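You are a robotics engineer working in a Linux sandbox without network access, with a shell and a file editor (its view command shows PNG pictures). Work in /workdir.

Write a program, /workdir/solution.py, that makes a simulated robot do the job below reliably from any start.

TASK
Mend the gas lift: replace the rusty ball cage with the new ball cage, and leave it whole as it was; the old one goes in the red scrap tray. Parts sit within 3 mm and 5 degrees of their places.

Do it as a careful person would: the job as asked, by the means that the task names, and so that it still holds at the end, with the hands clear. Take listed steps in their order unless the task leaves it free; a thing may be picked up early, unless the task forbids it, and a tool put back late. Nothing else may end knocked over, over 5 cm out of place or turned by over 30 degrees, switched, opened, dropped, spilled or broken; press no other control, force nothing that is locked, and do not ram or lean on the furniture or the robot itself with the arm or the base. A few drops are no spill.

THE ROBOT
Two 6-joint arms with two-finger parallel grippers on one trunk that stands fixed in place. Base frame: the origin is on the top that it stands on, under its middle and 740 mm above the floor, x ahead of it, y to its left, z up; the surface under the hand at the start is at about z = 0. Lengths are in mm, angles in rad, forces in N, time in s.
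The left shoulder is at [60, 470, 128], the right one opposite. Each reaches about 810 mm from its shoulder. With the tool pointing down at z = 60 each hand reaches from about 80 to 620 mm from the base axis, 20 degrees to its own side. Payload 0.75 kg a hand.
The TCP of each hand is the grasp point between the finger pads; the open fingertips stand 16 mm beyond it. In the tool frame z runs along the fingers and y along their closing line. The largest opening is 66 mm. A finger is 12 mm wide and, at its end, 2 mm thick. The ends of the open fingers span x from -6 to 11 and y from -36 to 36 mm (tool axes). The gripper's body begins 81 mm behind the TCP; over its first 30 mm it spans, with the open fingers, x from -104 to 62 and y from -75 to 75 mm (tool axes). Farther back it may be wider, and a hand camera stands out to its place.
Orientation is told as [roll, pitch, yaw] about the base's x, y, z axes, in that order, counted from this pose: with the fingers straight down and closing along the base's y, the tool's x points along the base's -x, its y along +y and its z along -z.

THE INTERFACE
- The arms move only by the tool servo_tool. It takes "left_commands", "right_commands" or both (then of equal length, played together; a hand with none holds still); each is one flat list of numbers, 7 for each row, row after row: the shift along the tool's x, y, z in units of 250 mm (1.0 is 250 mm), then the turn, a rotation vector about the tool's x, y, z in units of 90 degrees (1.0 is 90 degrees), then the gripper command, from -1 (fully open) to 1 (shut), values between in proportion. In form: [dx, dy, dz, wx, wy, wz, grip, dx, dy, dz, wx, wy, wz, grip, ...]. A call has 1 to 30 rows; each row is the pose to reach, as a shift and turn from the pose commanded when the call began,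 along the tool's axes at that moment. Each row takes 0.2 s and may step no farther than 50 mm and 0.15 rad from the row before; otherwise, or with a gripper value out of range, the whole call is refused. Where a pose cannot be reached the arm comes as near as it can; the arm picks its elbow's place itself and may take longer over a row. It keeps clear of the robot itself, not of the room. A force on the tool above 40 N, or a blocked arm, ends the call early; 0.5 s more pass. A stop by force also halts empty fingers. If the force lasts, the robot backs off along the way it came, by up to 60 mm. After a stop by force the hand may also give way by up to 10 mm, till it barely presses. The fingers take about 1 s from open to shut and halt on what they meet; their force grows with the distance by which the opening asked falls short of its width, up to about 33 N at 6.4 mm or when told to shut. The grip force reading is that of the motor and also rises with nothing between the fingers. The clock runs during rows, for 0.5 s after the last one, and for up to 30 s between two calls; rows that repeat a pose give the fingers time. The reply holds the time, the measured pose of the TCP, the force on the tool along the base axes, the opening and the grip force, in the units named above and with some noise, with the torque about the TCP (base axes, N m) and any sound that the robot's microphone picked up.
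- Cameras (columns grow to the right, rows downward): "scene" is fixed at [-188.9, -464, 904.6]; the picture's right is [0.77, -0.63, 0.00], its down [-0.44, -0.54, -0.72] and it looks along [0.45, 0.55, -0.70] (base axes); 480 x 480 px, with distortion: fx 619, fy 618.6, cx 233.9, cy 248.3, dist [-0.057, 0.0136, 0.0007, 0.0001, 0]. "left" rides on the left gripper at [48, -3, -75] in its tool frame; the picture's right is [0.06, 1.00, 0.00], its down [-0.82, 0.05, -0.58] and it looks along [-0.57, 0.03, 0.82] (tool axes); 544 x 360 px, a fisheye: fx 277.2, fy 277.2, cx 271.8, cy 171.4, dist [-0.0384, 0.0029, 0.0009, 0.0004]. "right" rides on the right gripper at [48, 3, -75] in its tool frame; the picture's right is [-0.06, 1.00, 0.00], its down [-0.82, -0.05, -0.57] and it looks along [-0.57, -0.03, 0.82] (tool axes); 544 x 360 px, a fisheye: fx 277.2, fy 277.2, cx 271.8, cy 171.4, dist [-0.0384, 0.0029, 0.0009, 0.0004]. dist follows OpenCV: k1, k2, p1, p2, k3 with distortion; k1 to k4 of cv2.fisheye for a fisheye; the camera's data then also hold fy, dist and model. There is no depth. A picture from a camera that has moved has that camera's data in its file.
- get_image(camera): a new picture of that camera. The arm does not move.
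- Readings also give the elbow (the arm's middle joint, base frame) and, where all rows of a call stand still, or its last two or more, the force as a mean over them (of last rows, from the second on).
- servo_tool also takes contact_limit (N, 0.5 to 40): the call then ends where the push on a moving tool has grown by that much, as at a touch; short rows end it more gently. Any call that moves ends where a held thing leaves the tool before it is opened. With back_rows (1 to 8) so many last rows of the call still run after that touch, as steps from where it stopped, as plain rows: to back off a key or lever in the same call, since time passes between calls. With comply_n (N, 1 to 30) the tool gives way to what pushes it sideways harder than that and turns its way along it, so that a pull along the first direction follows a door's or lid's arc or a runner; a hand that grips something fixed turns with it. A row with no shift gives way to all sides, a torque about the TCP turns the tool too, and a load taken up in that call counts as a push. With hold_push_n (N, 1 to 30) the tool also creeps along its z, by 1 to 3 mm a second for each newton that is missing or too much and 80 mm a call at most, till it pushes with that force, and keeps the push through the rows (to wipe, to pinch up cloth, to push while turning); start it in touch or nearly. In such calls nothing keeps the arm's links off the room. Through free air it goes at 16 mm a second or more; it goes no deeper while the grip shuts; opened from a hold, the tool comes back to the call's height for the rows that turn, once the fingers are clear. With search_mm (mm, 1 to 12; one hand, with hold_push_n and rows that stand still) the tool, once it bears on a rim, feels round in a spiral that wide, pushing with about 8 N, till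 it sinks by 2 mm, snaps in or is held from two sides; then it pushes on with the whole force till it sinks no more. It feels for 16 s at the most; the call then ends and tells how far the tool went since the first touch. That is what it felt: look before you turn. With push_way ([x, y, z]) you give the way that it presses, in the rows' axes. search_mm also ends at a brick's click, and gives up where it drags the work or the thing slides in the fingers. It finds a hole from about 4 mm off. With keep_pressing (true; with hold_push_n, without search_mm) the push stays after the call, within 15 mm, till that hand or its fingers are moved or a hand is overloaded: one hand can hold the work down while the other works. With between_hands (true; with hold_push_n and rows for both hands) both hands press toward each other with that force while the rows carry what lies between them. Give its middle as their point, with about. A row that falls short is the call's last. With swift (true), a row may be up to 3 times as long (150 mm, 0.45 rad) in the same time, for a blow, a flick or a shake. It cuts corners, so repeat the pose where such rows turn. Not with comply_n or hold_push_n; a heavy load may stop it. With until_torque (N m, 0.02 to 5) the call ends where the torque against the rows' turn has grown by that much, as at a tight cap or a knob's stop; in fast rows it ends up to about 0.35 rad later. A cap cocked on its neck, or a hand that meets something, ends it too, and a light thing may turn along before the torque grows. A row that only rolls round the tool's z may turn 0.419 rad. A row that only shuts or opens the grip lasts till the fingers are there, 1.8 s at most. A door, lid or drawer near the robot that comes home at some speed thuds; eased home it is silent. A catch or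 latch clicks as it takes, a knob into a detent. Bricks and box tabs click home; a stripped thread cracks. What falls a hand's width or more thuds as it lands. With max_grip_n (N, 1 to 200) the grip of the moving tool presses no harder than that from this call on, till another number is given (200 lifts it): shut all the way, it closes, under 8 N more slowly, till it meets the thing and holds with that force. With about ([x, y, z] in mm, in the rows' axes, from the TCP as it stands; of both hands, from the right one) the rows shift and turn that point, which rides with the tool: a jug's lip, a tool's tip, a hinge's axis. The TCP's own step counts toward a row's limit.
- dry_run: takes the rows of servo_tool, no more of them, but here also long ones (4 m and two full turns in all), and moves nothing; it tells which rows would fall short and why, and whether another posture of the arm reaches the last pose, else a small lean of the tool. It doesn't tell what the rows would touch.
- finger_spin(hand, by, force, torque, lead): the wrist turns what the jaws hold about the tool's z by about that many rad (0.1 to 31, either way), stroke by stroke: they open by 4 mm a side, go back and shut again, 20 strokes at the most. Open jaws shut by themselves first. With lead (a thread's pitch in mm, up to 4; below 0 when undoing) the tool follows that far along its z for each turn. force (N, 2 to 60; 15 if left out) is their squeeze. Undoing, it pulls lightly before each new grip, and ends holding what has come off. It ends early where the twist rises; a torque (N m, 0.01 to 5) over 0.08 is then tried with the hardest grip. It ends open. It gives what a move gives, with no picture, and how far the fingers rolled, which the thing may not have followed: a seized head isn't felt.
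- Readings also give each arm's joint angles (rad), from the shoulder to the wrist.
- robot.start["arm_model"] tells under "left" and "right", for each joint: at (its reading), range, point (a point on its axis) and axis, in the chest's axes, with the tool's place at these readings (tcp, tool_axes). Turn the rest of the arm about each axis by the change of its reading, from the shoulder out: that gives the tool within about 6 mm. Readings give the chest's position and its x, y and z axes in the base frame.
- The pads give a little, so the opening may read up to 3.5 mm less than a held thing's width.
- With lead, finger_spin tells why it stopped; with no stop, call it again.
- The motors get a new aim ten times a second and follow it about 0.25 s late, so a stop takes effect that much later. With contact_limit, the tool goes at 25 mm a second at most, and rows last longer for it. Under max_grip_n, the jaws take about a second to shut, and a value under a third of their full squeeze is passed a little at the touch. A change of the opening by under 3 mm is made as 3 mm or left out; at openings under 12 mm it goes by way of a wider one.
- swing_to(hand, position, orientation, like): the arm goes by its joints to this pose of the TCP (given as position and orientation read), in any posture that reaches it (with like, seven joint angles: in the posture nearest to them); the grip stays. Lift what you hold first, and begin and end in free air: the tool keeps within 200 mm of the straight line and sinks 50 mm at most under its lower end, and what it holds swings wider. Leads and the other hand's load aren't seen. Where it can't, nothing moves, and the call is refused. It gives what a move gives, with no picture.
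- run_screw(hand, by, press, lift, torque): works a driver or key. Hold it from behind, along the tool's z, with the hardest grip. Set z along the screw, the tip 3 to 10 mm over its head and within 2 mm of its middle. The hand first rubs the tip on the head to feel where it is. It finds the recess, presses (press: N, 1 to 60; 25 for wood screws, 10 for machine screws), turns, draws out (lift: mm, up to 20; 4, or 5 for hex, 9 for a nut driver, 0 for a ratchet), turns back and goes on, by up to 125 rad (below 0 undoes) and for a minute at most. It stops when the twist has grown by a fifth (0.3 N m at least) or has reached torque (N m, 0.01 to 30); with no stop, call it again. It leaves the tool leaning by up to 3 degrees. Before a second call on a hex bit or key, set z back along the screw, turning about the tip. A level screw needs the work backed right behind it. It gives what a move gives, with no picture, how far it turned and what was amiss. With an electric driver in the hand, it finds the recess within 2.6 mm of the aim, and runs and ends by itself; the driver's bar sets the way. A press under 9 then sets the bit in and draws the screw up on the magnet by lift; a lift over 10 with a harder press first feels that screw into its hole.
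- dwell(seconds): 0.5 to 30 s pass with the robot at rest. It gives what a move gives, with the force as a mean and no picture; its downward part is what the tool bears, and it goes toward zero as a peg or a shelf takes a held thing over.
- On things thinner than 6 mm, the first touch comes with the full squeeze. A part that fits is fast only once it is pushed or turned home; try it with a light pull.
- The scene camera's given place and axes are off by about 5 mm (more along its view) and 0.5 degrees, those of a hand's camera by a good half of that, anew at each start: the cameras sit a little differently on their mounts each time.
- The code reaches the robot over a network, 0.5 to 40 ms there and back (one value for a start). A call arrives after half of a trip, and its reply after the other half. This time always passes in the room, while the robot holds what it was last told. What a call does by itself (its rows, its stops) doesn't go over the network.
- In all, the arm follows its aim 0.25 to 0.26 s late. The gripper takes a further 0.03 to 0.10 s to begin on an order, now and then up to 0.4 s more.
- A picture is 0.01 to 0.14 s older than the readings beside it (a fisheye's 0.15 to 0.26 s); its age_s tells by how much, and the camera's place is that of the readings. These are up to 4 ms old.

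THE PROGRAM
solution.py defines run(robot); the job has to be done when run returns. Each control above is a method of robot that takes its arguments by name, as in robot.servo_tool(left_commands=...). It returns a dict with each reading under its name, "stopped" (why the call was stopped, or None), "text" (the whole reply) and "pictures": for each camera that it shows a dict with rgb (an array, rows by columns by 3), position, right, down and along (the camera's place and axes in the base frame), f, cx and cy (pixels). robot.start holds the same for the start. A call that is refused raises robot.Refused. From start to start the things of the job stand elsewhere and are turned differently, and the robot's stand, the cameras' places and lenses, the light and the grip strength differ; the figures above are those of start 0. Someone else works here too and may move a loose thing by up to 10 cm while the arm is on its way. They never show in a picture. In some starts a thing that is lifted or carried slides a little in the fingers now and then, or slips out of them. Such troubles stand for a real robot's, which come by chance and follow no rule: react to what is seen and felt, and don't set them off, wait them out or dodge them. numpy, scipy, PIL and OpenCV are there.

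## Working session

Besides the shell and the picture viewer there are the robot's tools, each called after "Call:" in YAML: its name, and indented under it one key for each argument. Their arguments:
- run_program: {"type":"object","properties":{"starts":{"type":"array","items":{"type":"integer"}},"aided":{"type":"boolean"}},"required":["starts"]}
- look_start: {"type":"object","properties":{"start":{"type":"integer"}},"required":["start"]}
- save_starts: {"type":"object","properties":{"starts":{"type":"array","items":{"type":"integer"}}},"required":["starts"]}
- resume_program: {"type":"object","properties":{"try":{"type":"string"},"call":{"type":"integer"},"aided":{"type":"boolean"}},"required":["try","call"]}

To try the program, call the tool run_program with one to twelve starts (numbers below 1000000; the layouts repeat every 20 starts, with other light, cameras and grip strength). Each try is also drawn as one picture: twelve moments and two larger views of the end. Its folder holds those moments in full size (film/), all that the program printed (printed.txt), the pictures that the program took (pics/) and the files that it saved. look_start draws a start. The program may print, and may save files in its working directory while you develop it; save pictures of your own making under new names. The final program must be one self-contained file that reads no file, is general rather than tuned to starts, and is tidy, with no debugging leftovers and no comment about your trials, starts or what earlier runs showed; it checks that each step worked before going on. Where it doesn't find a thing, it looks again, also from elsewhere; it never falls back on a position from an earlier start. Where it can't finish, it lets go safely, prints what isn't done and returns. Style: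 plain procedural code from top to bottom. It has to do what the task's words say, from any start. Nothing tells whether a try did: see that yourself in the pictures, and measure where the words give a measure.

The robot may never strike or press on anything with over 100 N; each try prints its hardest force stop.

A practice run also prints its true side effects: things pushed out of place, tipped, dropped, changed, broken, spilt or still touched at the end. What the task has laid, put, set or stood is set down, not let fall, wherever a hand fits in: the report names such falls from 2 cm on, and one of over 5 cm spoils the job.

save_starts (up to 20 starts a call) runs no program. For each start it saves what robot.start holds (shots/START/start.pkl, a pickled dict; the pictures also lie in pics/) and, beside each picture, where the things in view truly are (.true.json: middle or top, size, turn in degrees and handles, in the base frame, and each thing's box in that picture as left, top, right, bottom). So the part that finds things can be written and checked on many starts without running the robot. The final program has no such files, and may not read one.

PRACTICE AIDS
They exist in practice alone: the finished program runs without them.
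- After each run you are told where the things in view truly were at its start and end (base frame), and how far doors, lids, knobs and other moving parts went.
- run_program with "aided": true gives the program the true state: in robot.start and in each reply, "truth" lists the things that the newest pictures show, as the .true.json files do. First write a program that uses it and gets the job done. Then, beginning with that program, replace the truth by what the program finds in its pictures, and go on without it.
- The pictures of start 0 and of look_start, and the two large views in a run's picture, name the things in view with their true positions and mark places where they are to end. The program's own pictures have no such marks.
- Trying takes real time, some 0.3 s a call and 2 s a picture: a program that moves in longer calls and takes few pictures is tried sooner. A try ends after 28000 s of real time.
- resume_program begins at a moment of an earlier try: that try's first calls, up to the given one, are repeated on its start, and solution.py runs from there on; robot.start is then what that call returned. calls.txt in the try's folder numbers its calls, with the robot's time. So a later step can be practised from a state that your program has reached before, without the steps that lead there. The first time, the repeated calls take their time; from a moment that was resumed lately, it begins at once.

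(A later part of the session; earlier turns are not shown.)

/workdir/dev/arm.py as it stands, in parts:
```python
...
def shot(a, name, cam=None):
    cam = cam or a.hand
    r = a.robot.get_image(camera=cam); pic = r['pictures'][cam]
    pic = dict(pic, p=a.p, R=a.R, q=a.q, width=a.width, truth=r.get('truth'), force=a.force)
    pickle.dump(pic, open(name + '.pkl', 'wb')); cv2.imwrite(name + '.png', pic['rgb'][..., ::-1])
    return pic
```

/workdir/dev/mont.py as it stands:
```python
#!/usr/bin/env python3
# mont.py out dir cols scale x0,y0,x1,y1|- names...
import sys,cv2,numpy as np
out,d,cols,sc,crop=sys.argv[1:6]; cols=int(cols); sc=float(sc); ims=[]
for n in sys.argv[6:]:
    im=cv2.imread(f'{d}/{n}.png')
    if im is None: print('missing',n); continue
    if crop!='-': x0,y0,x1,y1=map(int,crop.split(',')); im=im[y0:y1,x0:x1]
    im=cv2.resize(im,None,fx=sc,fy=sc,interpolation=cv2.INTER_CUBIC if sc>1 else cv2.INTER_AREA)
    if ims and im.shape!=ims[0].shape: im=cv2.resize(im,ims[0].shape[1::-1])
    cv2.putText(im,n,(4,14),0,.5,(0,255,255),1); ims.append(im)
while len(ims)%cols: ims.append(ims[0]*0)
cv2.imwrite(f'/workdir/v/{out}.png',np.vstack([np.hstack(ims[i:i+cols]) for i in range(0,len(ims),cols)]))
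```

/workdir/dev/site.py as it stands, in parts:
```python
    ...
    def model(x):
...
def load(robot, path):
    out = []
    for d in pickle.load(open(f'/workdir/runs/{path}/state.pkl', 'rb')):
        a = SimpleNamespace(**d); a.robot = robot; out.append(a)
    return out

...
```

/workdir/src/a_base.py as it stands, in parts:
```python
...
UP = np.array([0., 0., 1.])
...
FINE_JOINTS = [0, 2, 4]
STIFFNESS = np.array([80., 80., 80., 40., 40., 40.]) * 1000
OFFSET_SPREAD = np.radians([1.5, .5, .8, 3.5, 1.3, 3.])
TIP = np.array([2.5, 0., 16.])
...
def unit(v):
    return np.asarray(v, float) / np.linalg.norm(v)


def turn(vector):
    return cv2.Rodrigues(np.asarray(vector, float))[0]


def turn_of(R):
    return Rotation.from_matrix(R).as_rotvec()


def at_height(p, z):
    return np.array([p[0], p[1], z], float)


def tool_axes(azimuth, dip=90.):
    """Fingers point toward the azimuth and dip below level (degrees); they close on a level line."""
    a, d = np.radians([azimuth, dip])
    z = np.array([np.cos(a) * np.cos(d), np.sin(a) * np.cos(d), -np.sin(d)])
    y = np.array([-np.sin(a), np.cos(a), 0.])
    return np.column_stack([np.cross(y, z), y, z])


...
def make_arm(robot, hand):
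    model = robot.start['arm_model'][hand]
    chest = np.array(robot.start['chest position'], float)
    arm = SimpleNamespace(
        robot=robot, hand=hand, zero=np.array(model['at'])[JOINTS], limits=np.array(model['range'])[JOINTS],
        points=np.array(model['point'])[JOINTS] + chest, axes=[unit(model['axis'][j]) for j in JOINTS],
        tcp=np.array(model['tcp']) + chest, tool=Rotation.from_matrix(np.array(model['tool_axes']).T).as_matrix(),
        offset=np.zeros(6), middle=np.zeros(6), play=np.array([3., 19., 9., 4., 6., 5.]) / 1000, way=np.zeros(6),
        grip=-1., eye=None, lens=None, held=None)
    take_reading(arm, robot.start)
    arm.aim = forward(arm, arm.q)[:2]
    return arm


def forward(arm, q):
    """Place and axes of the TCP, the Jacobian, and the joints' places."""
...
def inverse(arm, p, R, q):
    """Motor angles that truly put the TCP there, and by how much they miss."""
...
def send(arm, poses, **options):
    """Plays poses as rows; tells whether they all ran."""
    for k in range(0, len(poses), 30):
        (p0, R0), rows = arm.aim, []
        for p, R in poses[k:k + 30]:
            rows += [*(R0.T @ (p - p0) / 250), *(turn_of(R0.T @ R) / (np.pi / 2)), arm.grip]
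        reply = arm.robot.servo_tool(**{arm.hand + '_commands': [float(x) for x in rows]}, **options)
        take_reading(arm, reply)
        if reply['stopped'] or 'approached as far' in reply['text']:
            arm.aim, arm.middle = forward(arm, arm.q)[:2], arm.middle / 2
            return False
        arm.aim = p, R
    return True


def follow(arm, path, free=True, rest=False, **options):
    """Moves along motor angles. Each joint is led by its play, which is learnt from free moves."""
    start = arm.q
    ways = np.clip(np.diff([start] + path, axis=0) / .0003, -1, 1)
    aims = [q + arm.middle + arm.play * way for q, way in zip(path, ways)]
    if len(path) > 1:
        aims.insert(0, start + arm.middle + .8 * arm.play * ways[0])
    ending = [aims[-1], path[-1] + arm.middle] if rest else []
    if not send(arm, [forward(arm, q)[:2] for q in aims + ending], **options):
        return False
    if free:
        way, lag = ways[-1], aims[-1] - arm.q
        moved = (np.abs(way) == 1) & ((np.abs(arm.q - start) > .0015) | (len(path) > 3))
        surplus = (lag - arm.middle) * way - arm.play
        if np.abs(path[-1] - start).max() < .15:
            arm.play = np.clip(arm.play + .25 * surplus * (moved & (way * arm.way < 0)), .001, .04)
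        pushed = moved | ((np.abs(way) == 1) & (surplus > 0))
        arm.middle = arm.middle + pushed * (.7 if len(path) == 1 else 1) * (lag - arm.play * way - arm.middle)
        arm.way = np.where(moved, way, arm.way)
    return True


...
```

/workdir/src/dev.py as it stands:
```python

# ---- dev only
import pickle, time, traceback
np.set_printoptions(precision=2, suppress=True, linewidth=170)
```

```bash
cd /workdir; cat runs/014_start5/printed.txt | head -30
```

```text
same       [0.1 0.1 0.1] [-0.  -0.  -0.3 -0.  -0.5 -0. ] F [-2.3 -3.  -3.9] T [-0.11, 0.1, 0.0] [ 1  1  0  1 -1  0]
same       [0.1 0.2 0.3] [ 0.1 -0.1 -0.8  0.  -0.7  0. ] F [-3.8 -2.5 -4. ] T [-0.16, 0.05, -0.01] [ 1  1  0  1 -1  0]
same       [0.1 0.3 0.4] [ 0.2  0.1 -1.5  0.1 -0.5  0.1] F [-1.4 -2.7 -1.1] T [-0.12, 0.06, 0.01] [ 1  1 -1  1 -1  0]
same       [0.3 0.3 0.5] [-0.1  0.  -1.8 -0.1 -1.  -0. ] F [-0.9 -2.7 -2.5] T [-0.06, 0.05, -0.03] [ 1  1 -1  1 -1  0]
tiny       [0.3 0.4 0.6] [-0.  -0.3 -1.7 -0.  -1.7  0. ] F [-1.  -2.8 -2.1] T [-0.11, 0.08, 0.01] [ 1 -1 -1  1 -1  0]
tiny       [0.3 0.4 0.7] [-0.  -0.5 -1.9 -0.  -1.7 -0. ] F [-0.9 -1.7 -1.7] T [-0.1, 0.07, -0.03] [ 1 -1 -1  1 -1  0]
tiny       [0.3 0.5 0.8] [ 0.1 -0.4 -2.2  0.  -1.8  0. ] F [-1.9 -1.5 -1.9] T [-0.07, 0.05, -0.04] [ 1 -1 -1  1 -1  0]
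tiny       [0.4 0.5 0.9] [-0.1 -0.1 -3.1 -0.  -1.4 -0. ] F [-1.4 -1.9 -1.8] T [-0.06, 0.04, -0.01] [ 1 -1 -3  1 -1  0]
tiny       [0.4 0.6 1. ] [ 0.1 -0.1 -3.5  0.  -1.6  0. ] F [-1.2 -1.5 -2. ] T [-0.06, 0.01, -0.01] [ 1 -1 -3  1 -1  0]
tiny       [0.1 0.5 1.2] [ 0.4 -0.7 -3.3  0.2 -1.   0.1] F [-0.5 -1.4 -2.1] T [-0.07, 0.04, 0.0] [ 1 -1 -3  1 -1  0]
tiny       [0.1 0.5 1.2] [ 0.4 -0.7 -3.3  0.2 -1.   0.1] F [-0.9 -0.6 -0.9] T [-0.06, 0.02, 0.0] [ 1 -1 -3  1 -1  0]
tiny       [0.1 0.6 1.3] [ 0.6 -0.7 -3.6  0.2 -1.2  0.2] F [-0.2 -1.1 -1.2] T [-0.09, 0.03, 0.0] [ 1 -1 -3  1 -1  0]
ab0        [0.1 0.6 1.4] [ 0.6 -1.  -3.7  0.2 -1.4  0.2] F [0.8 0.9 0.4] T [-0.09, 0.05, 0.04] [ 1 -1 -3  1 -1  0]
ab1        [-0.   0.6  1.4] [ 0.7 -1.1 -3.5  0.3 -1.3  0.2] F [ 0.   1.  -0.3] T [-0.1, 0.06, -0.01] [ 1 -1 -3  1 -1  0]
ab0        [-0.   0.7  1.4] [ 0.9 -0.9 -3.7  0.3 -1.5  0.3] F [-0.2 -0.7  0.9] T [-0.06, 0.04, 0.01] [ 1 -1 -3  1 -1  0]
ab1        [-0.   0.7  1.5] [ 0.9 -1.1 -3.9  0.3 -1.5  0.3] F [-2.6 -4.  -5. ] T [0.11, -0.12, -0.03] [ 1 -1 -3  1 -1  0]
ab0        [-0.   0.7  1.6] [ 0.9 -1.2 -4.1  0.3 -1.5  0.3] F [0.2 0.  0.1] T [-0.02, 0.0, 0.0] [ 1 -1 -3  1 -1  0]
ab1        [0.  0.8 1.6] [ 1.  -0.6 -4.9  0.4 -0.9  0.3] F [ 0.1 -0.3 -0.6] T [-0.05, 0.01, -0.03] [ 1 -1 -5  1 -1  0]
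ab0        [-0.1  0.8  1.7] [ 1.1 -0.8 -5.   0.5 -0.8  0.3] F [ 0.   0.  -0.9] T [-0.03, 0.03, 0.01] [ 1 -1 -5  1 -1  0]
ab1        [-0.1  0.5  1.7] [ 0.8 -1.2 -4.4  0.3 -0.3 -0.3] F [-2.6 -5.7 -5.4] T [0.15, -0.12, 0.01] [ 1 -1 -5  1 -1  0]
ab0        [-0.2  0.6  1.8] [ 1.1 -1.3 -4.7  0.4 -0.4 -0.2] F [-0.8 -0.2 -0.7] T [-0.01, 0.0, 0.02] [ 1 -1 -5  1 -1  0]
ab1        [-0.2  0.6  1.8] [ 1.1 -1.3 -4.7  0.4 -0.4 -0.2] F [-0.6 -1.1 -0.9] T [0.02, 0.0, 0.04] [ 1 -1 -5  1 -1  0]
down0      [-0.2  0.6  1.9] [ 1.1 -1.4 -4.9  0.4 -0.4 -0.2] F [-0.3 -0.6 -0.4] T [-0.02, 0.03, 0.01] [ 1 -1 -5  1 -1  0]
down1      [-0.2  0.7  1.9] [ 1.4 -1.3 -5.   0.1 -0.5 -0.1] F [2.4 2.7 3.3] T [-0.16, 0.11, 0.02] [ 2 -1 -5  1 -1  0]
down2      [-0.3  0.7  1.8] [ 1.6 -1.2 -4.7  0.2 -0.4 -0.1] F [1.7 3.  2.8] T [-0.2, 0.12, 0.02] [ 2 -1 -5  1 -1  0]
down3      [-0.3  0.7  1.8] [ 1.6 -1.2 -4.7  0.2 -0.4 -0.1] F [1.8 3.  2.4] T [-0.17, 0.11, -0.01] [ 2 -1 -5  1 -1  0]
down4      [0.2 1.5 1.7] [ 1.7 -1.7 -3.8  0.2 -6.  -0. ] F [4.5 5.9 6.1] T [-0.15, 0.09, -0.02] [ 2 -1 -3  1 -6  0]
down5      [0.  2.  0.1] [  2.7  -1.4   1.5   0.6 -10.1  -0.3] F [4.9 6.5 6.9] T [-0.19, 0.1, 0.03] [  2  -1   2   1 -10   0]
down6      [ 0.1  2.2 -0.1] [  2.8  -1.3   2.    0.6 -11.5  -0.2] F [4.6 4.9 5.8] T [-0.16, 0.13, -0.01] [  2  -1   2   1 -12   0]
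down7      [ 0.1  2.2 -0.3] [  2.8  -1.6   3.    0.6 -12.2  -0.2] F [3.6 4.7 5.2] T [-0.12, 0.1, 0.01] [  2  -1   4   1 -12   0]
```

```bash
cd /workdir; python3 - <<'EOF'
s=open('src/a_base.py').read()
i=s.index('def follow(')
s=s[:i]+'''def drive(arm, motor_rows, **options):
    return send(arm, [forward(arm, q)[:2] for q in motor_rows], **options)


def follow(arm, path, free=True, **options):
    """Moves along motor angles, leading each joint by its friction; free moves teach the joints' sag."""
    start = arm.q
    ways = np.clip(np.diff([start] + path, axis=0) / .0005, -1, 1)
    aims = [q + arm.sag + PLAY * way for q, way in zip(path, ways)]
    if not drive(arm, [start + arm.sag + .8 * PLAY * ways[0]] + aims + [aims[-1]] * free, **options):
        return False
    if free:
        moved = (np.abs(ways[-1]) == 1) & (np.abs(arm.q - start) > .02)
        arm.sag = arm.sag + .7 * moved * (path[-1] - arm.q)
    return True


def plan(arm, p, R, stride=30.):
    """Motor angles along the straight line to a pose, or None."""
    swing = turn_of(arm.R.T @ R)
    count = int(np.ceil(max(np.linalg.norm(p - arm.p) / stride, np.linalg.norm(swing) / .09, 1)))
    path = [arm.q]
    for k in range(1, count + 1):
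        q, miss = inverse(arm, arm.p + (p - arm.p) * k / count, arm.R @ turn(swing * k / count), path[-1])
        if miss > 2:
            return None
        path.append(q)
    return path[1:]


def move(arm, p, R=None, stride=30., **options):
    path = plan(arm, p, arm.R if R is None else R, stride)
    return path is not None and follow(arm, path, **options)


def stroke(arm, point, target, **options):
    """Brings a point of the tool to the target from above, always by the same short stroke of three joints."""
    q = arm.q.copy()
    for _ in range(3):
        p, R, J, _ = forward(arm, q + arm.offset)
        J = (J[:3] + np.cross(J[3:].T, R @ point).T)[:, FINE_JOINTS]
        q[FINE_JOINTS] += np.linalg.solve(J, target - p - R @ point)
    aim = q + arm.sag + arm.lead
    done = drive(arm, [aim + k * STROKE for k in (1, 1, .6, .3, 0)], **options)
    return done, q - arm.q


def settle(arm, point, target, within=.4, tries=6):
    for _ in range(tries):
        done, lag = stroke(arm, point, target)
        arm.lead = arm.lead + .7 * done * lag * (STROKE != 0)
        print(np.round(arm.p + arm.R @ point - target, 1), end=' ')
        if np.abs(arm.p + arm.R @ point - target).max() < within:
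            break
'''
s=s.replace("STIFFNESS = np.array([80., 80., 80., 40., 40., 40.]) * 1000\n","PLAY = np.array([3., 17., 8., 4., 5., 4.]) / 1000\nSTROKE = np.array([14., 0., -42., 0., 36., 0.]) / 1000\n")
s=s.replace("offset=np.zeros(6), middle=np.zeros(6), play=np.array([3., 19., 9., 4., 6., 5.]) / 1000, way=np.zeros(6),","offset=np.zeros(6), sag=np.zeros(6), lead=-PLAY * np.sign(STROKE),")
s=s.replace("arm.aim, arm.middle = forward(arm, arm.q)[:2], arm.middle / 2","arm.aim, arm.sag = forward(arm, arm.q)[:2], arm.sag / 2")
open('src/a_base.py','w').write(s)
EOF
cat > dev/e13.py <<'EOF'
def run(robot):
    a=make_arm(robot,'right'); rng=np.random.default_rng(0)
    for P,R in [(np.array([287,-157,290.]),tool_axes(54)),(np.array([300,-400,40.]),tool_axes(16)),(np.array([140,20,60.]),tool_axes(80))]:
        move(a,at_height(P,290),R); move(a,P,R); print('arr',a.p-P-0,np.degrees(turn_of(a.R@R.T)),a.sag*1000)
        for k in range(4):
            T=P+rng.normal(0,6,3); move(a,T+20*UP,R); move(a,T,R); print('move',np.round(a.p-T,1),end=' ')
            settle(a,TIP,T+R@TIP,0,5); print(np.round(np.degrees(turn_of(a.R@R.T)),1))
        print('lead',a.lead*1000)
        move(a,at_height(P,290),R)
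EOF
cat src/a_base.py src/dev.py dev/e13.py > solution.py
```

```text
(no output)
```

Call:
run_program:
  starts: [5]
  aided: true

```text
start 5: the program crashed; ended at 100 s after 66 calls; force stops 3, the hardest at 49 N; side effects: lift cap is still touched; picture: runs/015_start5/film.png
truly, at the start (base frame, mm): new ball cage middle [132.0, 47.0, 22.0], turned -90.0 degrees; outer column middle [252.0, -122.0, 153.0], turned -90.0 degrees; column end cap middle [252.0, -122.0, 243.0], turned -90.0 degrees; red scrap tray top [238.0, 99.0, 4.0], turned -76.0 degrees; arm pad middle [307.0, 413.0, 37.0], turned -90.0 degrees; pad plate middle [385.0, 413.0, 21.0], turned -90.0 degrees; armrest leaflet middle [531.0, 568.0, 133.0], turned -90.0 degrees; armrest column middle [332.0, 799.0, 105.0], turned -90.0 degrees; height trigger middle [192.0, 773.0, 31.0], turned -90.0 degrees
truly, at the end (base frame, mm): new ball cage middle [132.0, 47.0, 22.0], turned -90.0 degrees; outer column middle [252.0, -122.0, 153.0], turned 145.0 degrees; column end cap middle [252.0, -121.0, 243.0], turned 143.0 degrees; red scrap tray top [238.0, 99.0, 4.0], turned -76.0 degrees; scrap tray middle [238.0, 99.0, 14.0], turned -76.0 degrees; arm pad middle [307.0, 413.0, 37.0], turned -90.0 degrees; pad plate middle [385.0, 413.0, 21.0], turned -90.0 degrees; armrest leaflet middle [531.0, 568.0, 133.0], turned -90.0 degrees; armrest column middle [332.0, 799.0, 105.0], turned -90.0 degrees; gas lift leaflet middle [516.0, 94.0, 133.0], turned -90.0 degrees; height trigger middle [192.0, 773.0, 31.0], turned -90.0 degrees
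arr [ 2.19  0.81 -0.6 ] [-0.25 -0.56 -0.14] [-3.05 -9.63 -4.08  0.   -2.84  0.  ]
move [1.5 1.  1.7] [ 1.2 -0.7  0.4] [ 1.2 -0.8 -1.3] [ 2.  -2.1 -0.7] [ 2.  -0.4  0.1] [ 0.9 -0.6  0.1] [-2.1 -2.  -0.1]
move [ 0.6  0.9 -2.1] [ 0.2 -0.3  3.6] [-0.6  0.1 -1.7] [0.2 0.2 0.2] [ 1.3 -1.4  1.1] [-0.1 -0.2  0.8] [-0.4 -0.4 -0.1]
move [0.7 0.9 0.2] [ 0.8 -0.5 -1.3] [-0.6 -0.3  0.3] [ 1.  -0.8  2.2] [-0.4  0.4 -0.1] [ 0.2 -0.4 -1.5] [-0.2 -0.5 -0.7]
move [0.7 0.3 0.7] [-0.3  0.6 -2.1] [ 0.6 -1.   0.8] [ 0.2 -0.2 -0.9] [ 2.6 -0.7 -1.5] [ 0.3 -0.8  0.2] [-0.8 -1.  -0.6]
lead [-5.16  0.    1.77  0.   -1.    0.  ]
arr [ 1.1  -1.82 -1.2 ] [ 0.21 -0.18 -0.42] [-3.6  -2.09 -4.23  8.71  1.25 -2.36]
move [ 0.2  0.6 -1.2] [ 2.4 -0.9  2.2] [2.6 0.5 1.3] [0.4 0.4 0.4] [-0.   0.5 -0. ] [-0.5 -0.5 -0.8] [ 0.1  0.6 -1.2]
move [-0.1  1.6 -1.1] [-0.4  2.3  0.8] [-0.3  0.7 -0.1] [-0.1 -0.   0.4] [-0.5 -0.1 -0. ] [-0.2  0.4 -0.2] [ 0.3  0.3 -2.6]
move [ 0.8  0.5 -1.5] [-0.8 -0.8 -1.7] [0.6 0.3 0.7] [ 0.2 -0.6 -0.1] [-0.3 -0.5 -0.8] [-0.2  0.  -0.1] [-0.1  0.6 -2.6]
move [ 0.3 -0.8 -1.6] [-0.1  0.8  0.8] [-0.9 -0.3 -0.4] [1.  0.5 0.9] [0.6 0.6 0.2] [-1.5  0.4 -0.9] [ 0.5  0.7 -0.8]
lead [-3.71  0.    7.71  0.   -3.82  0.  ]
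arr [  53.29 -166.08  101.49] [  0.73   0.52 -25.94] [-0.12 -4.15 -1.62  4.35 -1.47 -0.04]
move [  27.4 -138.5  106.2] Traceback (most recent call last):
  File "<frozen runpy>", line 203, in _run_module_as_main
  File "<frozen runpy>", line 88, in _run_code
  File "solution.py", line 186, in run
    settle(a,TIP,T+R@TIP,0,5); print(np.round(np.degrees(turn_of(a.R@R.T)),1))
    ~~~~~~^^^^^^^^^^^^^^^^^^^
  File "solution.py", line 171, in settle
    done, lag = stroke(arm, point, target)
                ~~~~~~^^^^^^^^^^^^^^^^^^^^
  File "solution.py", line 165, in stroke
    done = drive(arm, [aim + k * STROKE for k in (1, 1, .6, .3, 0)], **options)
  File "solution.py", line 123, in drive
    return send(arm, [forward(arm, q)[:2] for q in motor_rows], **options)
  File "solution.py", line 113, in send
    reply = arm.robot.servo_tool(**{arm.hand + '_commands': [float(x) for x in rows]}, **options)
           ~~~~~~~~~~~~^^
Refused: row 1 steps farther than a row can; nothing moved
```

```bash
cd /workdir
python3 - <<'EOF'
import cv2,numpy as np
def crop(f,x,y,w,h,s):
    im=cv2.imread(f)[y:y+h,x:x+w]; return cv2.resize(im,None,fx=s,fy=s,interpolation=cv2.INTER_CUBIC)
a=crop('runs/010_start0/e1.png',220,0,100,220,4)
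b=crop('runs/010_start0/e6.png',225,0,130,220,4)
c=crop('runs/010_start0/e8.png',215,140,100,220,4)
cv2.imwrite('v/m.png',np.hstack([a,b,c]))
EOF
ls runs/005_start0 runs/007_start0 runs/008_start0 runs/009_start0 | grep png | tr '\n' ' '
```

```text
f0.png f1.png f10.png f11.png f12.png f13.png f14.png f15.png f16.png f2.png f3.png f4.png f5.png f6.png f7.png f8.png f9.png film.png w0.png w12.png w24.png w40.png w54.png w66.png a0.png a1.png a7.png a8.png a9.png b0.png b1.png b2.png film.png c0.png c1.png c2.png c3.png film.png d0.png d1.png d10.png d11.png d12.png d13.png d14.png d2.png d3.png d4.png d5.png d6.png d7.png d8.png d9.png film.png 
```

View /workdir/v/m.png

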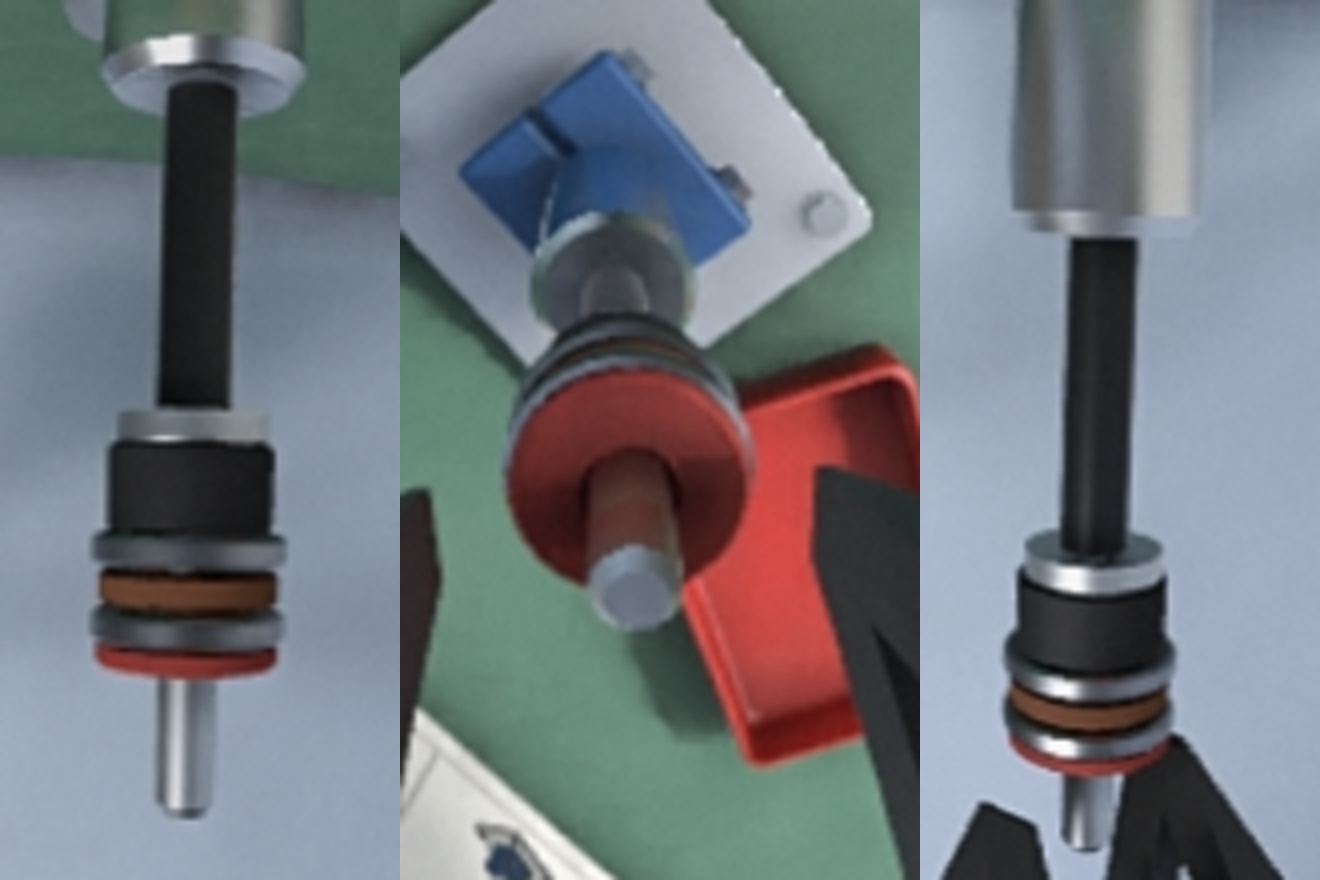

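```bash
cd /workdir; python3 dev/mont.py m runs/009_start0 5 1.3 160,0,400,260 d0 d1 d2 d3 d4 d5 d6 d7 d8 d9 d10 d11 d12 d13 d14; python3 dev/mont.py m2 runs/005_start0 4 .7 - f8 f9 f10 f11 f12 f13 f14 f15 f16 f5 f6 f7
```

```text
(no output)
```

View /workdir/v/m.png

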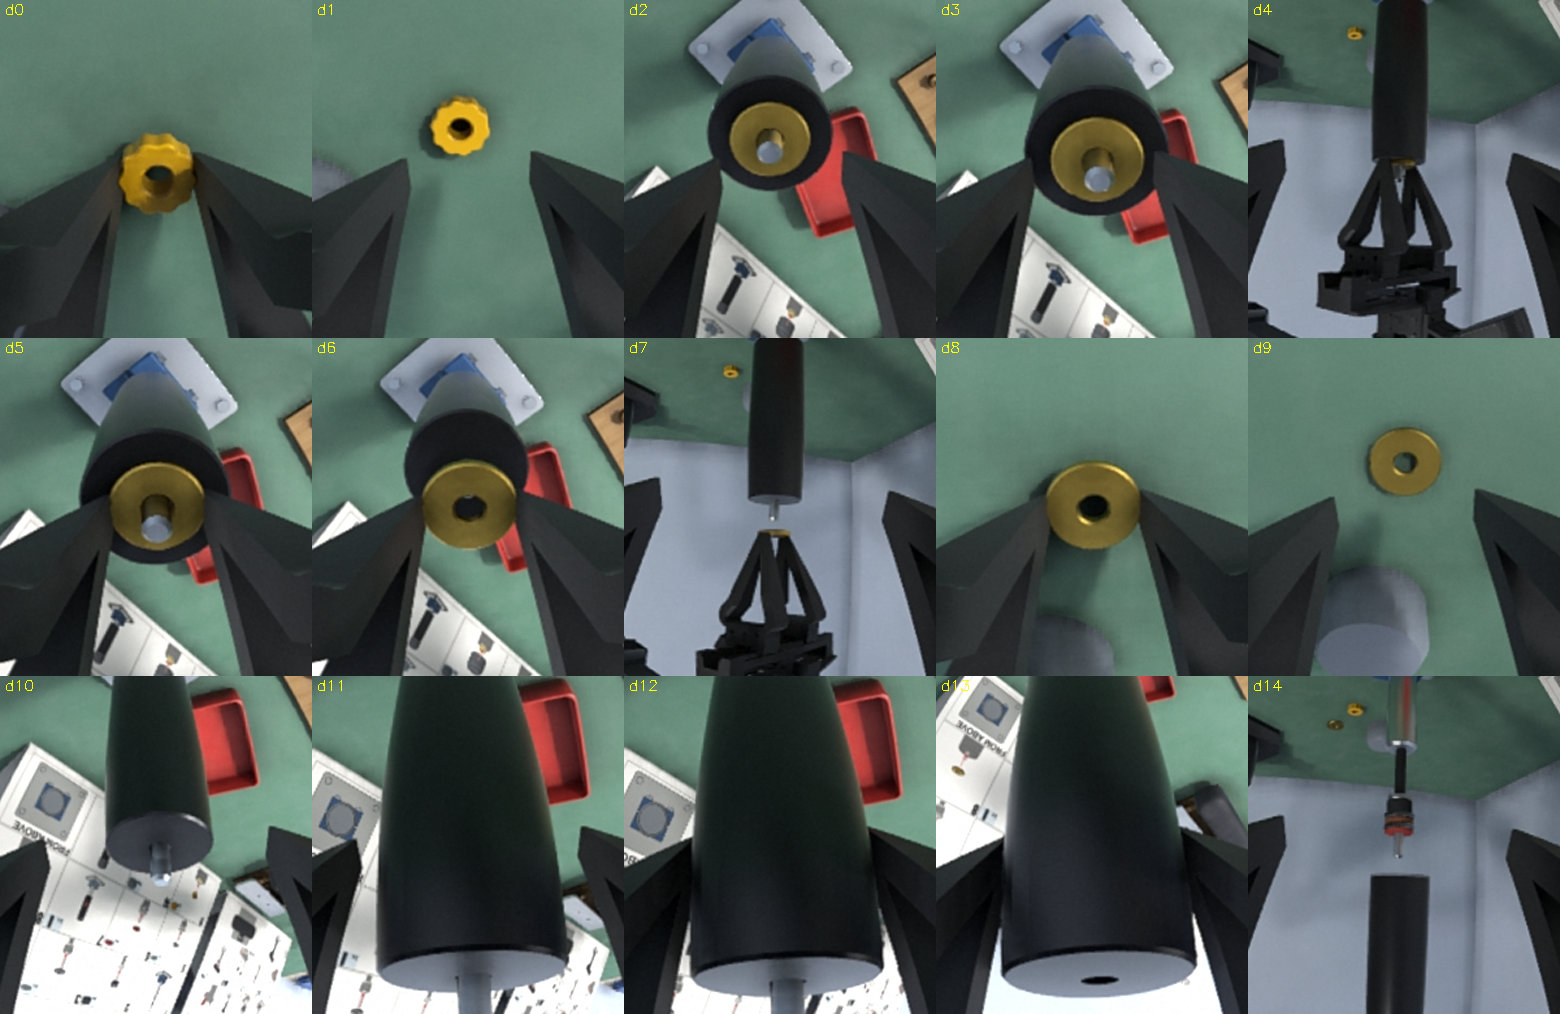

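View /workdir/v/m2.png

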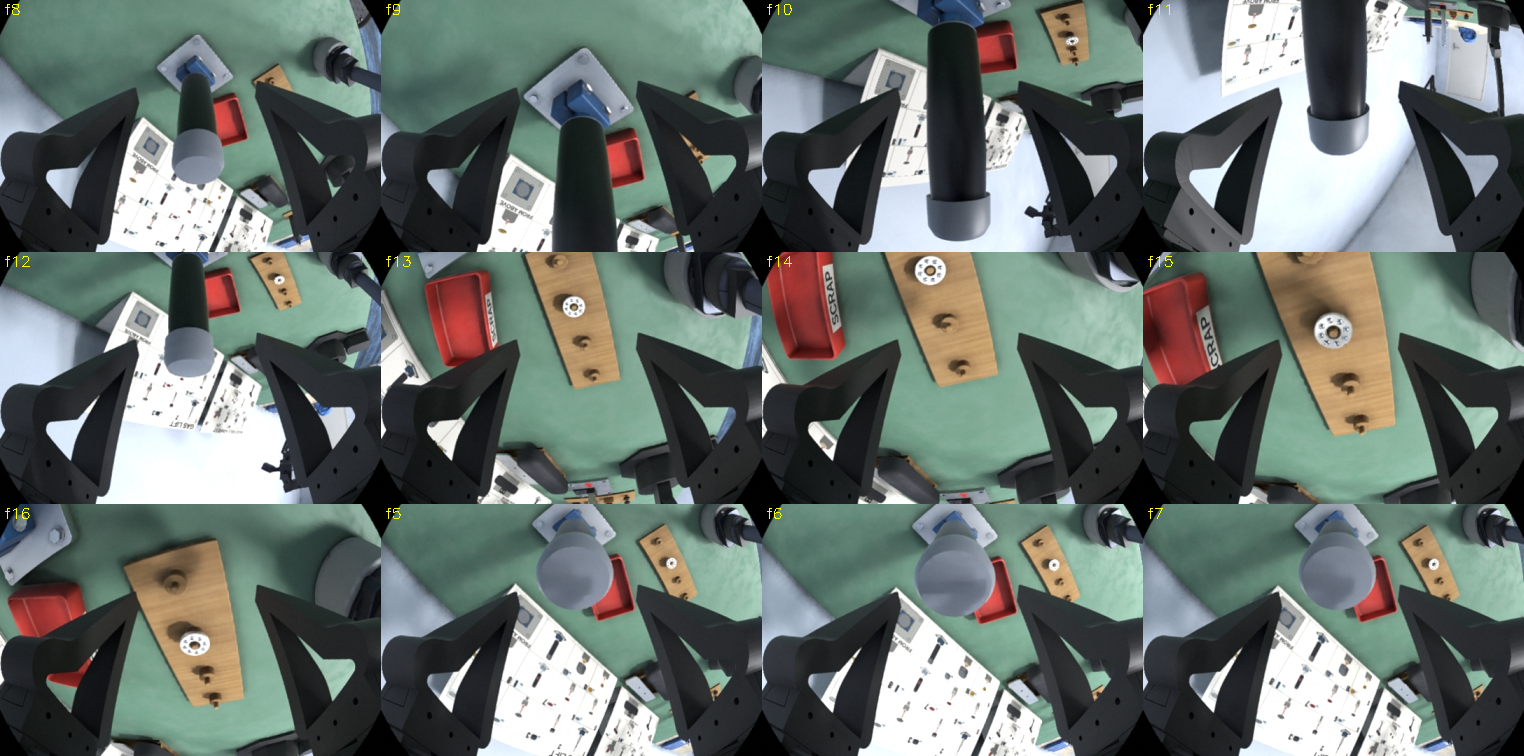

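```bash
cd /workdir; cat > src/b_vision.py <<'EOF'


# ---------------------------------------------------------------- shapes

def circle(centre, axis, radius, count=48):
    u = unit(np.cross(axis, [.3, 1., .1]))
    v, angle = np.cross(axis, u), np.arange(count)[:, None] * 2 * np.pi / count
    return centre + radius * (np.cos(angle) * u + np.sin(angle) * v), np.cos(angle) * v - np.sin(angle) * u


def segment(p, q, count=12):
    return p + (q - p) * ((np.arange(count) + .5) / count)[:, None], np.tile(unit(q - p), (count, 1))


def join(lines):
    return tuple(np.concatenate(x) for x in zip(*lines))


def solids_of(shape, foot, axis=UP):
    return [(foot + low * axis, axis, radius, high - low) for radius, low, high in shape]


def outline(eye, solids):
    """Points and tangents on the rims and flanks of cylinders."""
    lines = []
    for foot, axis, radius, height in solids:
        lines += [circle(foot + z * axis, axis, radius) for z in ([0, height] if height > 1.5 else [height])]
        if height > 15:
            out = eye - foot - axis * ((eye - foot) @ axis)
            near = min(radius / np.linalg.norm(out), .999)
            for side in (1, -1):
                p = foot + radius * (near * unit(out) + side * np.sqrt(1 - near ** 2) * np.cross(axis, unit(out)))
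                lines.append(segment(p + 2 * axis, p + (height - 2) * axis, int(8 + height / 6)))
    return join(lines)


def hidden(X, eye, solids):
    """Which points lie behind one of the cylinders."""
    behind = np.zeros(len(X), bool)
    for foot, axis, radius, height in solids:
        start_z, ray_z = (eye - foot) @ axis, (X - eye) @ axis + 1e-9
        start, ray = eye - foot - start_z * axis, X - eye - ray_z[:, None] * axis
        a, b = (ray * ray).sum(1) + 1e-9, ray @ start
        root = np.sqrt(np.maximum(b * b - a * (start @ start - (radius - .15) ** 2), 0))
        ends = np.sort([(.1 - start_z) / ray_z, (height - .1 - start_z) / ray_z], axis=0)
        behind |= np.maximum((-b - root) / a, ends[0]).clip(0) < np.minimum((root - b) / a, ends[1]).clip(None, 1)
    return behind


# ---------------------------------------------------------------- pictures

def make_picture(data):
    rgb = cv2.GaussianBlur(data['rgb'].astype(np.float32), (0, 0), .6)
    return SimpleNamespace(rgb=rgb, data=data, mask=np.zeros(rgb.shape[:2], np.uint8), eye=np.array(data['position']),
                           axes=np.column_stack([data['right'], data['down'], data['along']]))


def project(pic, X):
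    """Pixels of points given in the camera's axes."""
    c, k, off_axis = pic.data, pic.data['dist'], np.hypot(X[..., 0], X[..., 1]) + 1e-9
    angle = np.arctan2(off_axis, X[..., 2])
    if c['model'] == 'fisheye':
        size = angle * np.polyval([k[3], k[2], k[1], k[0], 1], angle ** 2)
    else:
        slope = np.tan(np.minimum(angle, 1.))
        size = slope * np.polyval([k[4], k[1], k[0], 1], slope ** 2)
    return X[..., :2] * (size / off_axis)[..., None] * [c['f'], c['fy']] + [c['cx'], c['cy']]


def pixels(pic, X):
    return project(pic, (X - pic.eye) @ pic.axes)


def sample(image, px):
    return cv2.remap(image, px.astype(np.float32), None, cv2.INTER_LINEAR, borderMode=cv2.BORDER_REPLICATE)


def in_view(pic, px):
    size = np.array(pic.mask.shape[::-1])
    cell = np.clip(px, 0, size - 1).astype(int)
    return ((px > 2) & (px < size - 3)).all(-1) & (pic.mask[cell[..., 1], cell[..., 0]] == 0)


def look(arm):
    """A picture of the hand's camera, with the fingers masked."""
    pic = make_picture(arm.robot.get_image(camera=arm.hand)['pictures'][arm.hand])
    for side in (-1, 1):
        corners = (FINGER_OUTLINE + [0, arm.width / 2, 0]) * [1, side, 1]
        rim = join([segment(p, q) for p, q in zip(corners, np.roll(corners, -1, 0))])[0]
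        cv2.fillPoly(pic.mask, [np.round(project(pic, (rim - arm.eye) @ arm.lens)).astype(np.int32)], 1)
    pic.eye, pic.axes = arm.p + arm.R @ arm.eye, arm.R @ arm.lens
    return pic


def image_lines(pic, X, T):
    """Pixels and normals of edge points given in the camera's axes."""
    px = project(pic, X)
    along = project(pic, X + .05 * T) - px
    return px, along[:, ::-1] * [1, -1] / (np.linalg.norm(along, axis=1)[:, None] + 1e-12)


def nearest_edges(pic, px, normal, reach):
    """Distance along each normal to the likeliest edge, and that edge's contrast."""
    steps = np.arange(-reach - .5, reach + .6, .5)
    at, along = px[:, None] + normal[:, None] * steps[:, None], (normal[:, ::-1] * [1, -1])[:, None]
    profile = sum(sample(pic.rgb, at + k * along) for k in (-1, 0, 1)) / 3
    slope = np.linalg.norm(profile[:, 2:] - profile[:, :-2], axis=2)
    peak = (slope[:, 1:-1] >= slope[:, :-2]) & (slope[:, 1:-1] > slope[:, 2:])
    best = (peak * np.sqrt(slope[:, 1:-1]) * np.exp(-(steps[2:-2] / reach) ** 2)).argmax(1)
    before, top, after = (slope[np.arange(len(px)), best + k] for k in range(3))
    shift = .25 * np.clip((before - after) / (before - 2 * top + after - 1e-6), -1, 1)
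    return steps[best + 2] + shift, top * peak.any(1)


def fit_edges(pic, model, mean, spread, start=None, reaches=(6, 4, 3, 2, 2)):
    """Fits a model, which gives points, tangents and which of them show, to the picture's edges.

    The prior is mean + spread @ unit noise. Gives the values, the share of points on an edge, and the new spread."""
    u = np.zeros(len(mean)) if start is None else np.linalg.solve(spread, start - mean)
    for reach in reaches:
        x = mean + spread @ u
        X, T, shown = model(x, True)
        px, normal = image_lines(pic, X, T)
        shown = shown & in_view(pic, px)
        if shown.sum() < 12:
            return mean, 0., spread
        px, normal = px[shown], normal[shown]
        distance, contrast = nearest_edges(pic, px, normal, reach)
        J = np.column_stack([((project(pic, model(x + e, False)[0][shown]) - px) * normal).sum(1) * 100
                             for e in spread.T / 100])
        miss = distance
        for width in (1, .6, .35, .25):
            weight = np.clip((contrast - 2) / 8, 0, 1) / (1 + (miss / (width * reach)) ** 2) ** 2
            information = J.T @ (J * weight[:, None]) + np.eye(len(u))
            change = np.linalg.solve(information, J.T @ (weight * distance) - u)
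            miss = distance - J @ change
        u = u + change
    share = np.mean((np.abs(miss) < .8) & (contrast > 4))
    return mean + spread @ u, share, spread @ np.linalg.cholesky(np.linalg.inv(information))


def edge_field(rgb, valid):
    """Each pixel's edge direction as a doubled angle, about 1 long on clear edges."""
    rgb = cv2.GaussianBlur(rgb, (0, 0), .8)
    gx, gy = cv2.Sobel(rgb, -1, 1, 0) / 8, cv2.Sobel(rgb, -1, 0, 1) / 8
    field = np.dstack([(gx * gx - gy * gy).sum(2), 2 * (gx * gy).sum(2)])
    return field * (valid / (np.linalg.norm(field, axis=2) + 12))[..., None].astype(np.float32)


def best_shift(field, px, normal, reach):
    """The shift in the picture that lays these points best on its edges, and how well."""
    steps = np.arange(-reach, reach + 1, 1.5)
    shifts = np.stack(np.meshgrid(steps, steps), -1).reshape(-1, 2)
    found = cv2.remap(field, (px + shifts[:, None]).astype(np.float32), None, cv2.INTER_LINEAR)
    match = found[..., 0] * (normal[:, 0] ** 2 - normal[:, 1] ** 2) + found[..., 1] * 2 * normal[:, 0] * normal[:, 1]
    score = (match * np.abs(match)).mean(1)
    return shifts[score.argmax()], score.max()


def top_view(pic, centre, reach, cell):
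    """The level plane through the centre as seen from above: colours, what shows, and each cell's place."""
    steps = np.arange(-reach, reach + cell / 2, cell)
    X = centre + np.stack(np.broadcast_arrays(steps, steps[:, None], 0), -1)
    px = pixels(pic, X)
    return sample(pic.rgb, px), in_view(pic, px), X


def tint(rgb):
    """Colour without brightness."""
    return (rgb + 3.) / (np.sum(rgb + 3., axis=-1, keepdims=True))
EOF
cat > /tmp/m1.py <<'EOF'
import sys; sys.path.insert(0,'/workdir/dev')
exec(open('/workdir/src/a_base.py').read()+open('/workdir/src/b_vision.py').read()+open('/workdir/src/dev.py').read())
def old(f):
    d=pickle.load(open('/workdir/runs/'+f+'.pkl','rb')); pic=make_picture(d); R=d['Q']@d['R']
    pic.eye=d['p']+d['t']+R@d['eye']; pic.axes=R@d['lens']; pic.mask=d['mask'].astype(np.uint8); return pic
# silhouette widths in side views: radius vs height
for f,zs,C in (('009_start0/d7',np.r_[np.arange(90,200,20),np.arange(200,236,3)],np.array([287,-157,0.])),):
    pic=old(f); out=unit(at_height(C-pic.eye,0)); side=np.cross(UP,out)
    for z in zs:
        s=np.arange(-40,40,.1); px=pixels(pic,C+UP*z+side*s[:,None]); g=sample(pic.rgb,px[None])[0].sum(1); d=np.gradient(cv2.GaussianBlur(g[None],(0,0),3)[0])
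        l,r=s[d[:300].argmin()],s[500+d[500:].argmax()]; D=np.linalg.norm((C-pic.eye)[:2]); h=(r-l)/2
        print(z,round(l,1),round(r,1),round(h*D/np.hypot(D,h),2))
EOF
python3 /tmp/m1.py
```

```text
90 -23.7 23.6 23.57
110 -23.5 23.7 23.52
130 -23.2 23.9 23.47
150 -22.1 25.1 23.52
170 -21.8 24.5 23.07
190 -21.4 24.8 23.02
200 -20.7 24.8 22.68
203 -20.6 24.3 22.38
206 -20.5 24.4 22.38
209 -20.3 24.4 22.28
212 -20.1 24.9 22.43
215 -19.8 25.2 22.43
218 -19.6 25.2 22.33
221 -19.4 25.3 22.28
224 -19.2 25.5 22.28
227 -19.0 24.7 21.78
230 -18.8 24.7 21.68
233 -18.7 24.7 21.64
```

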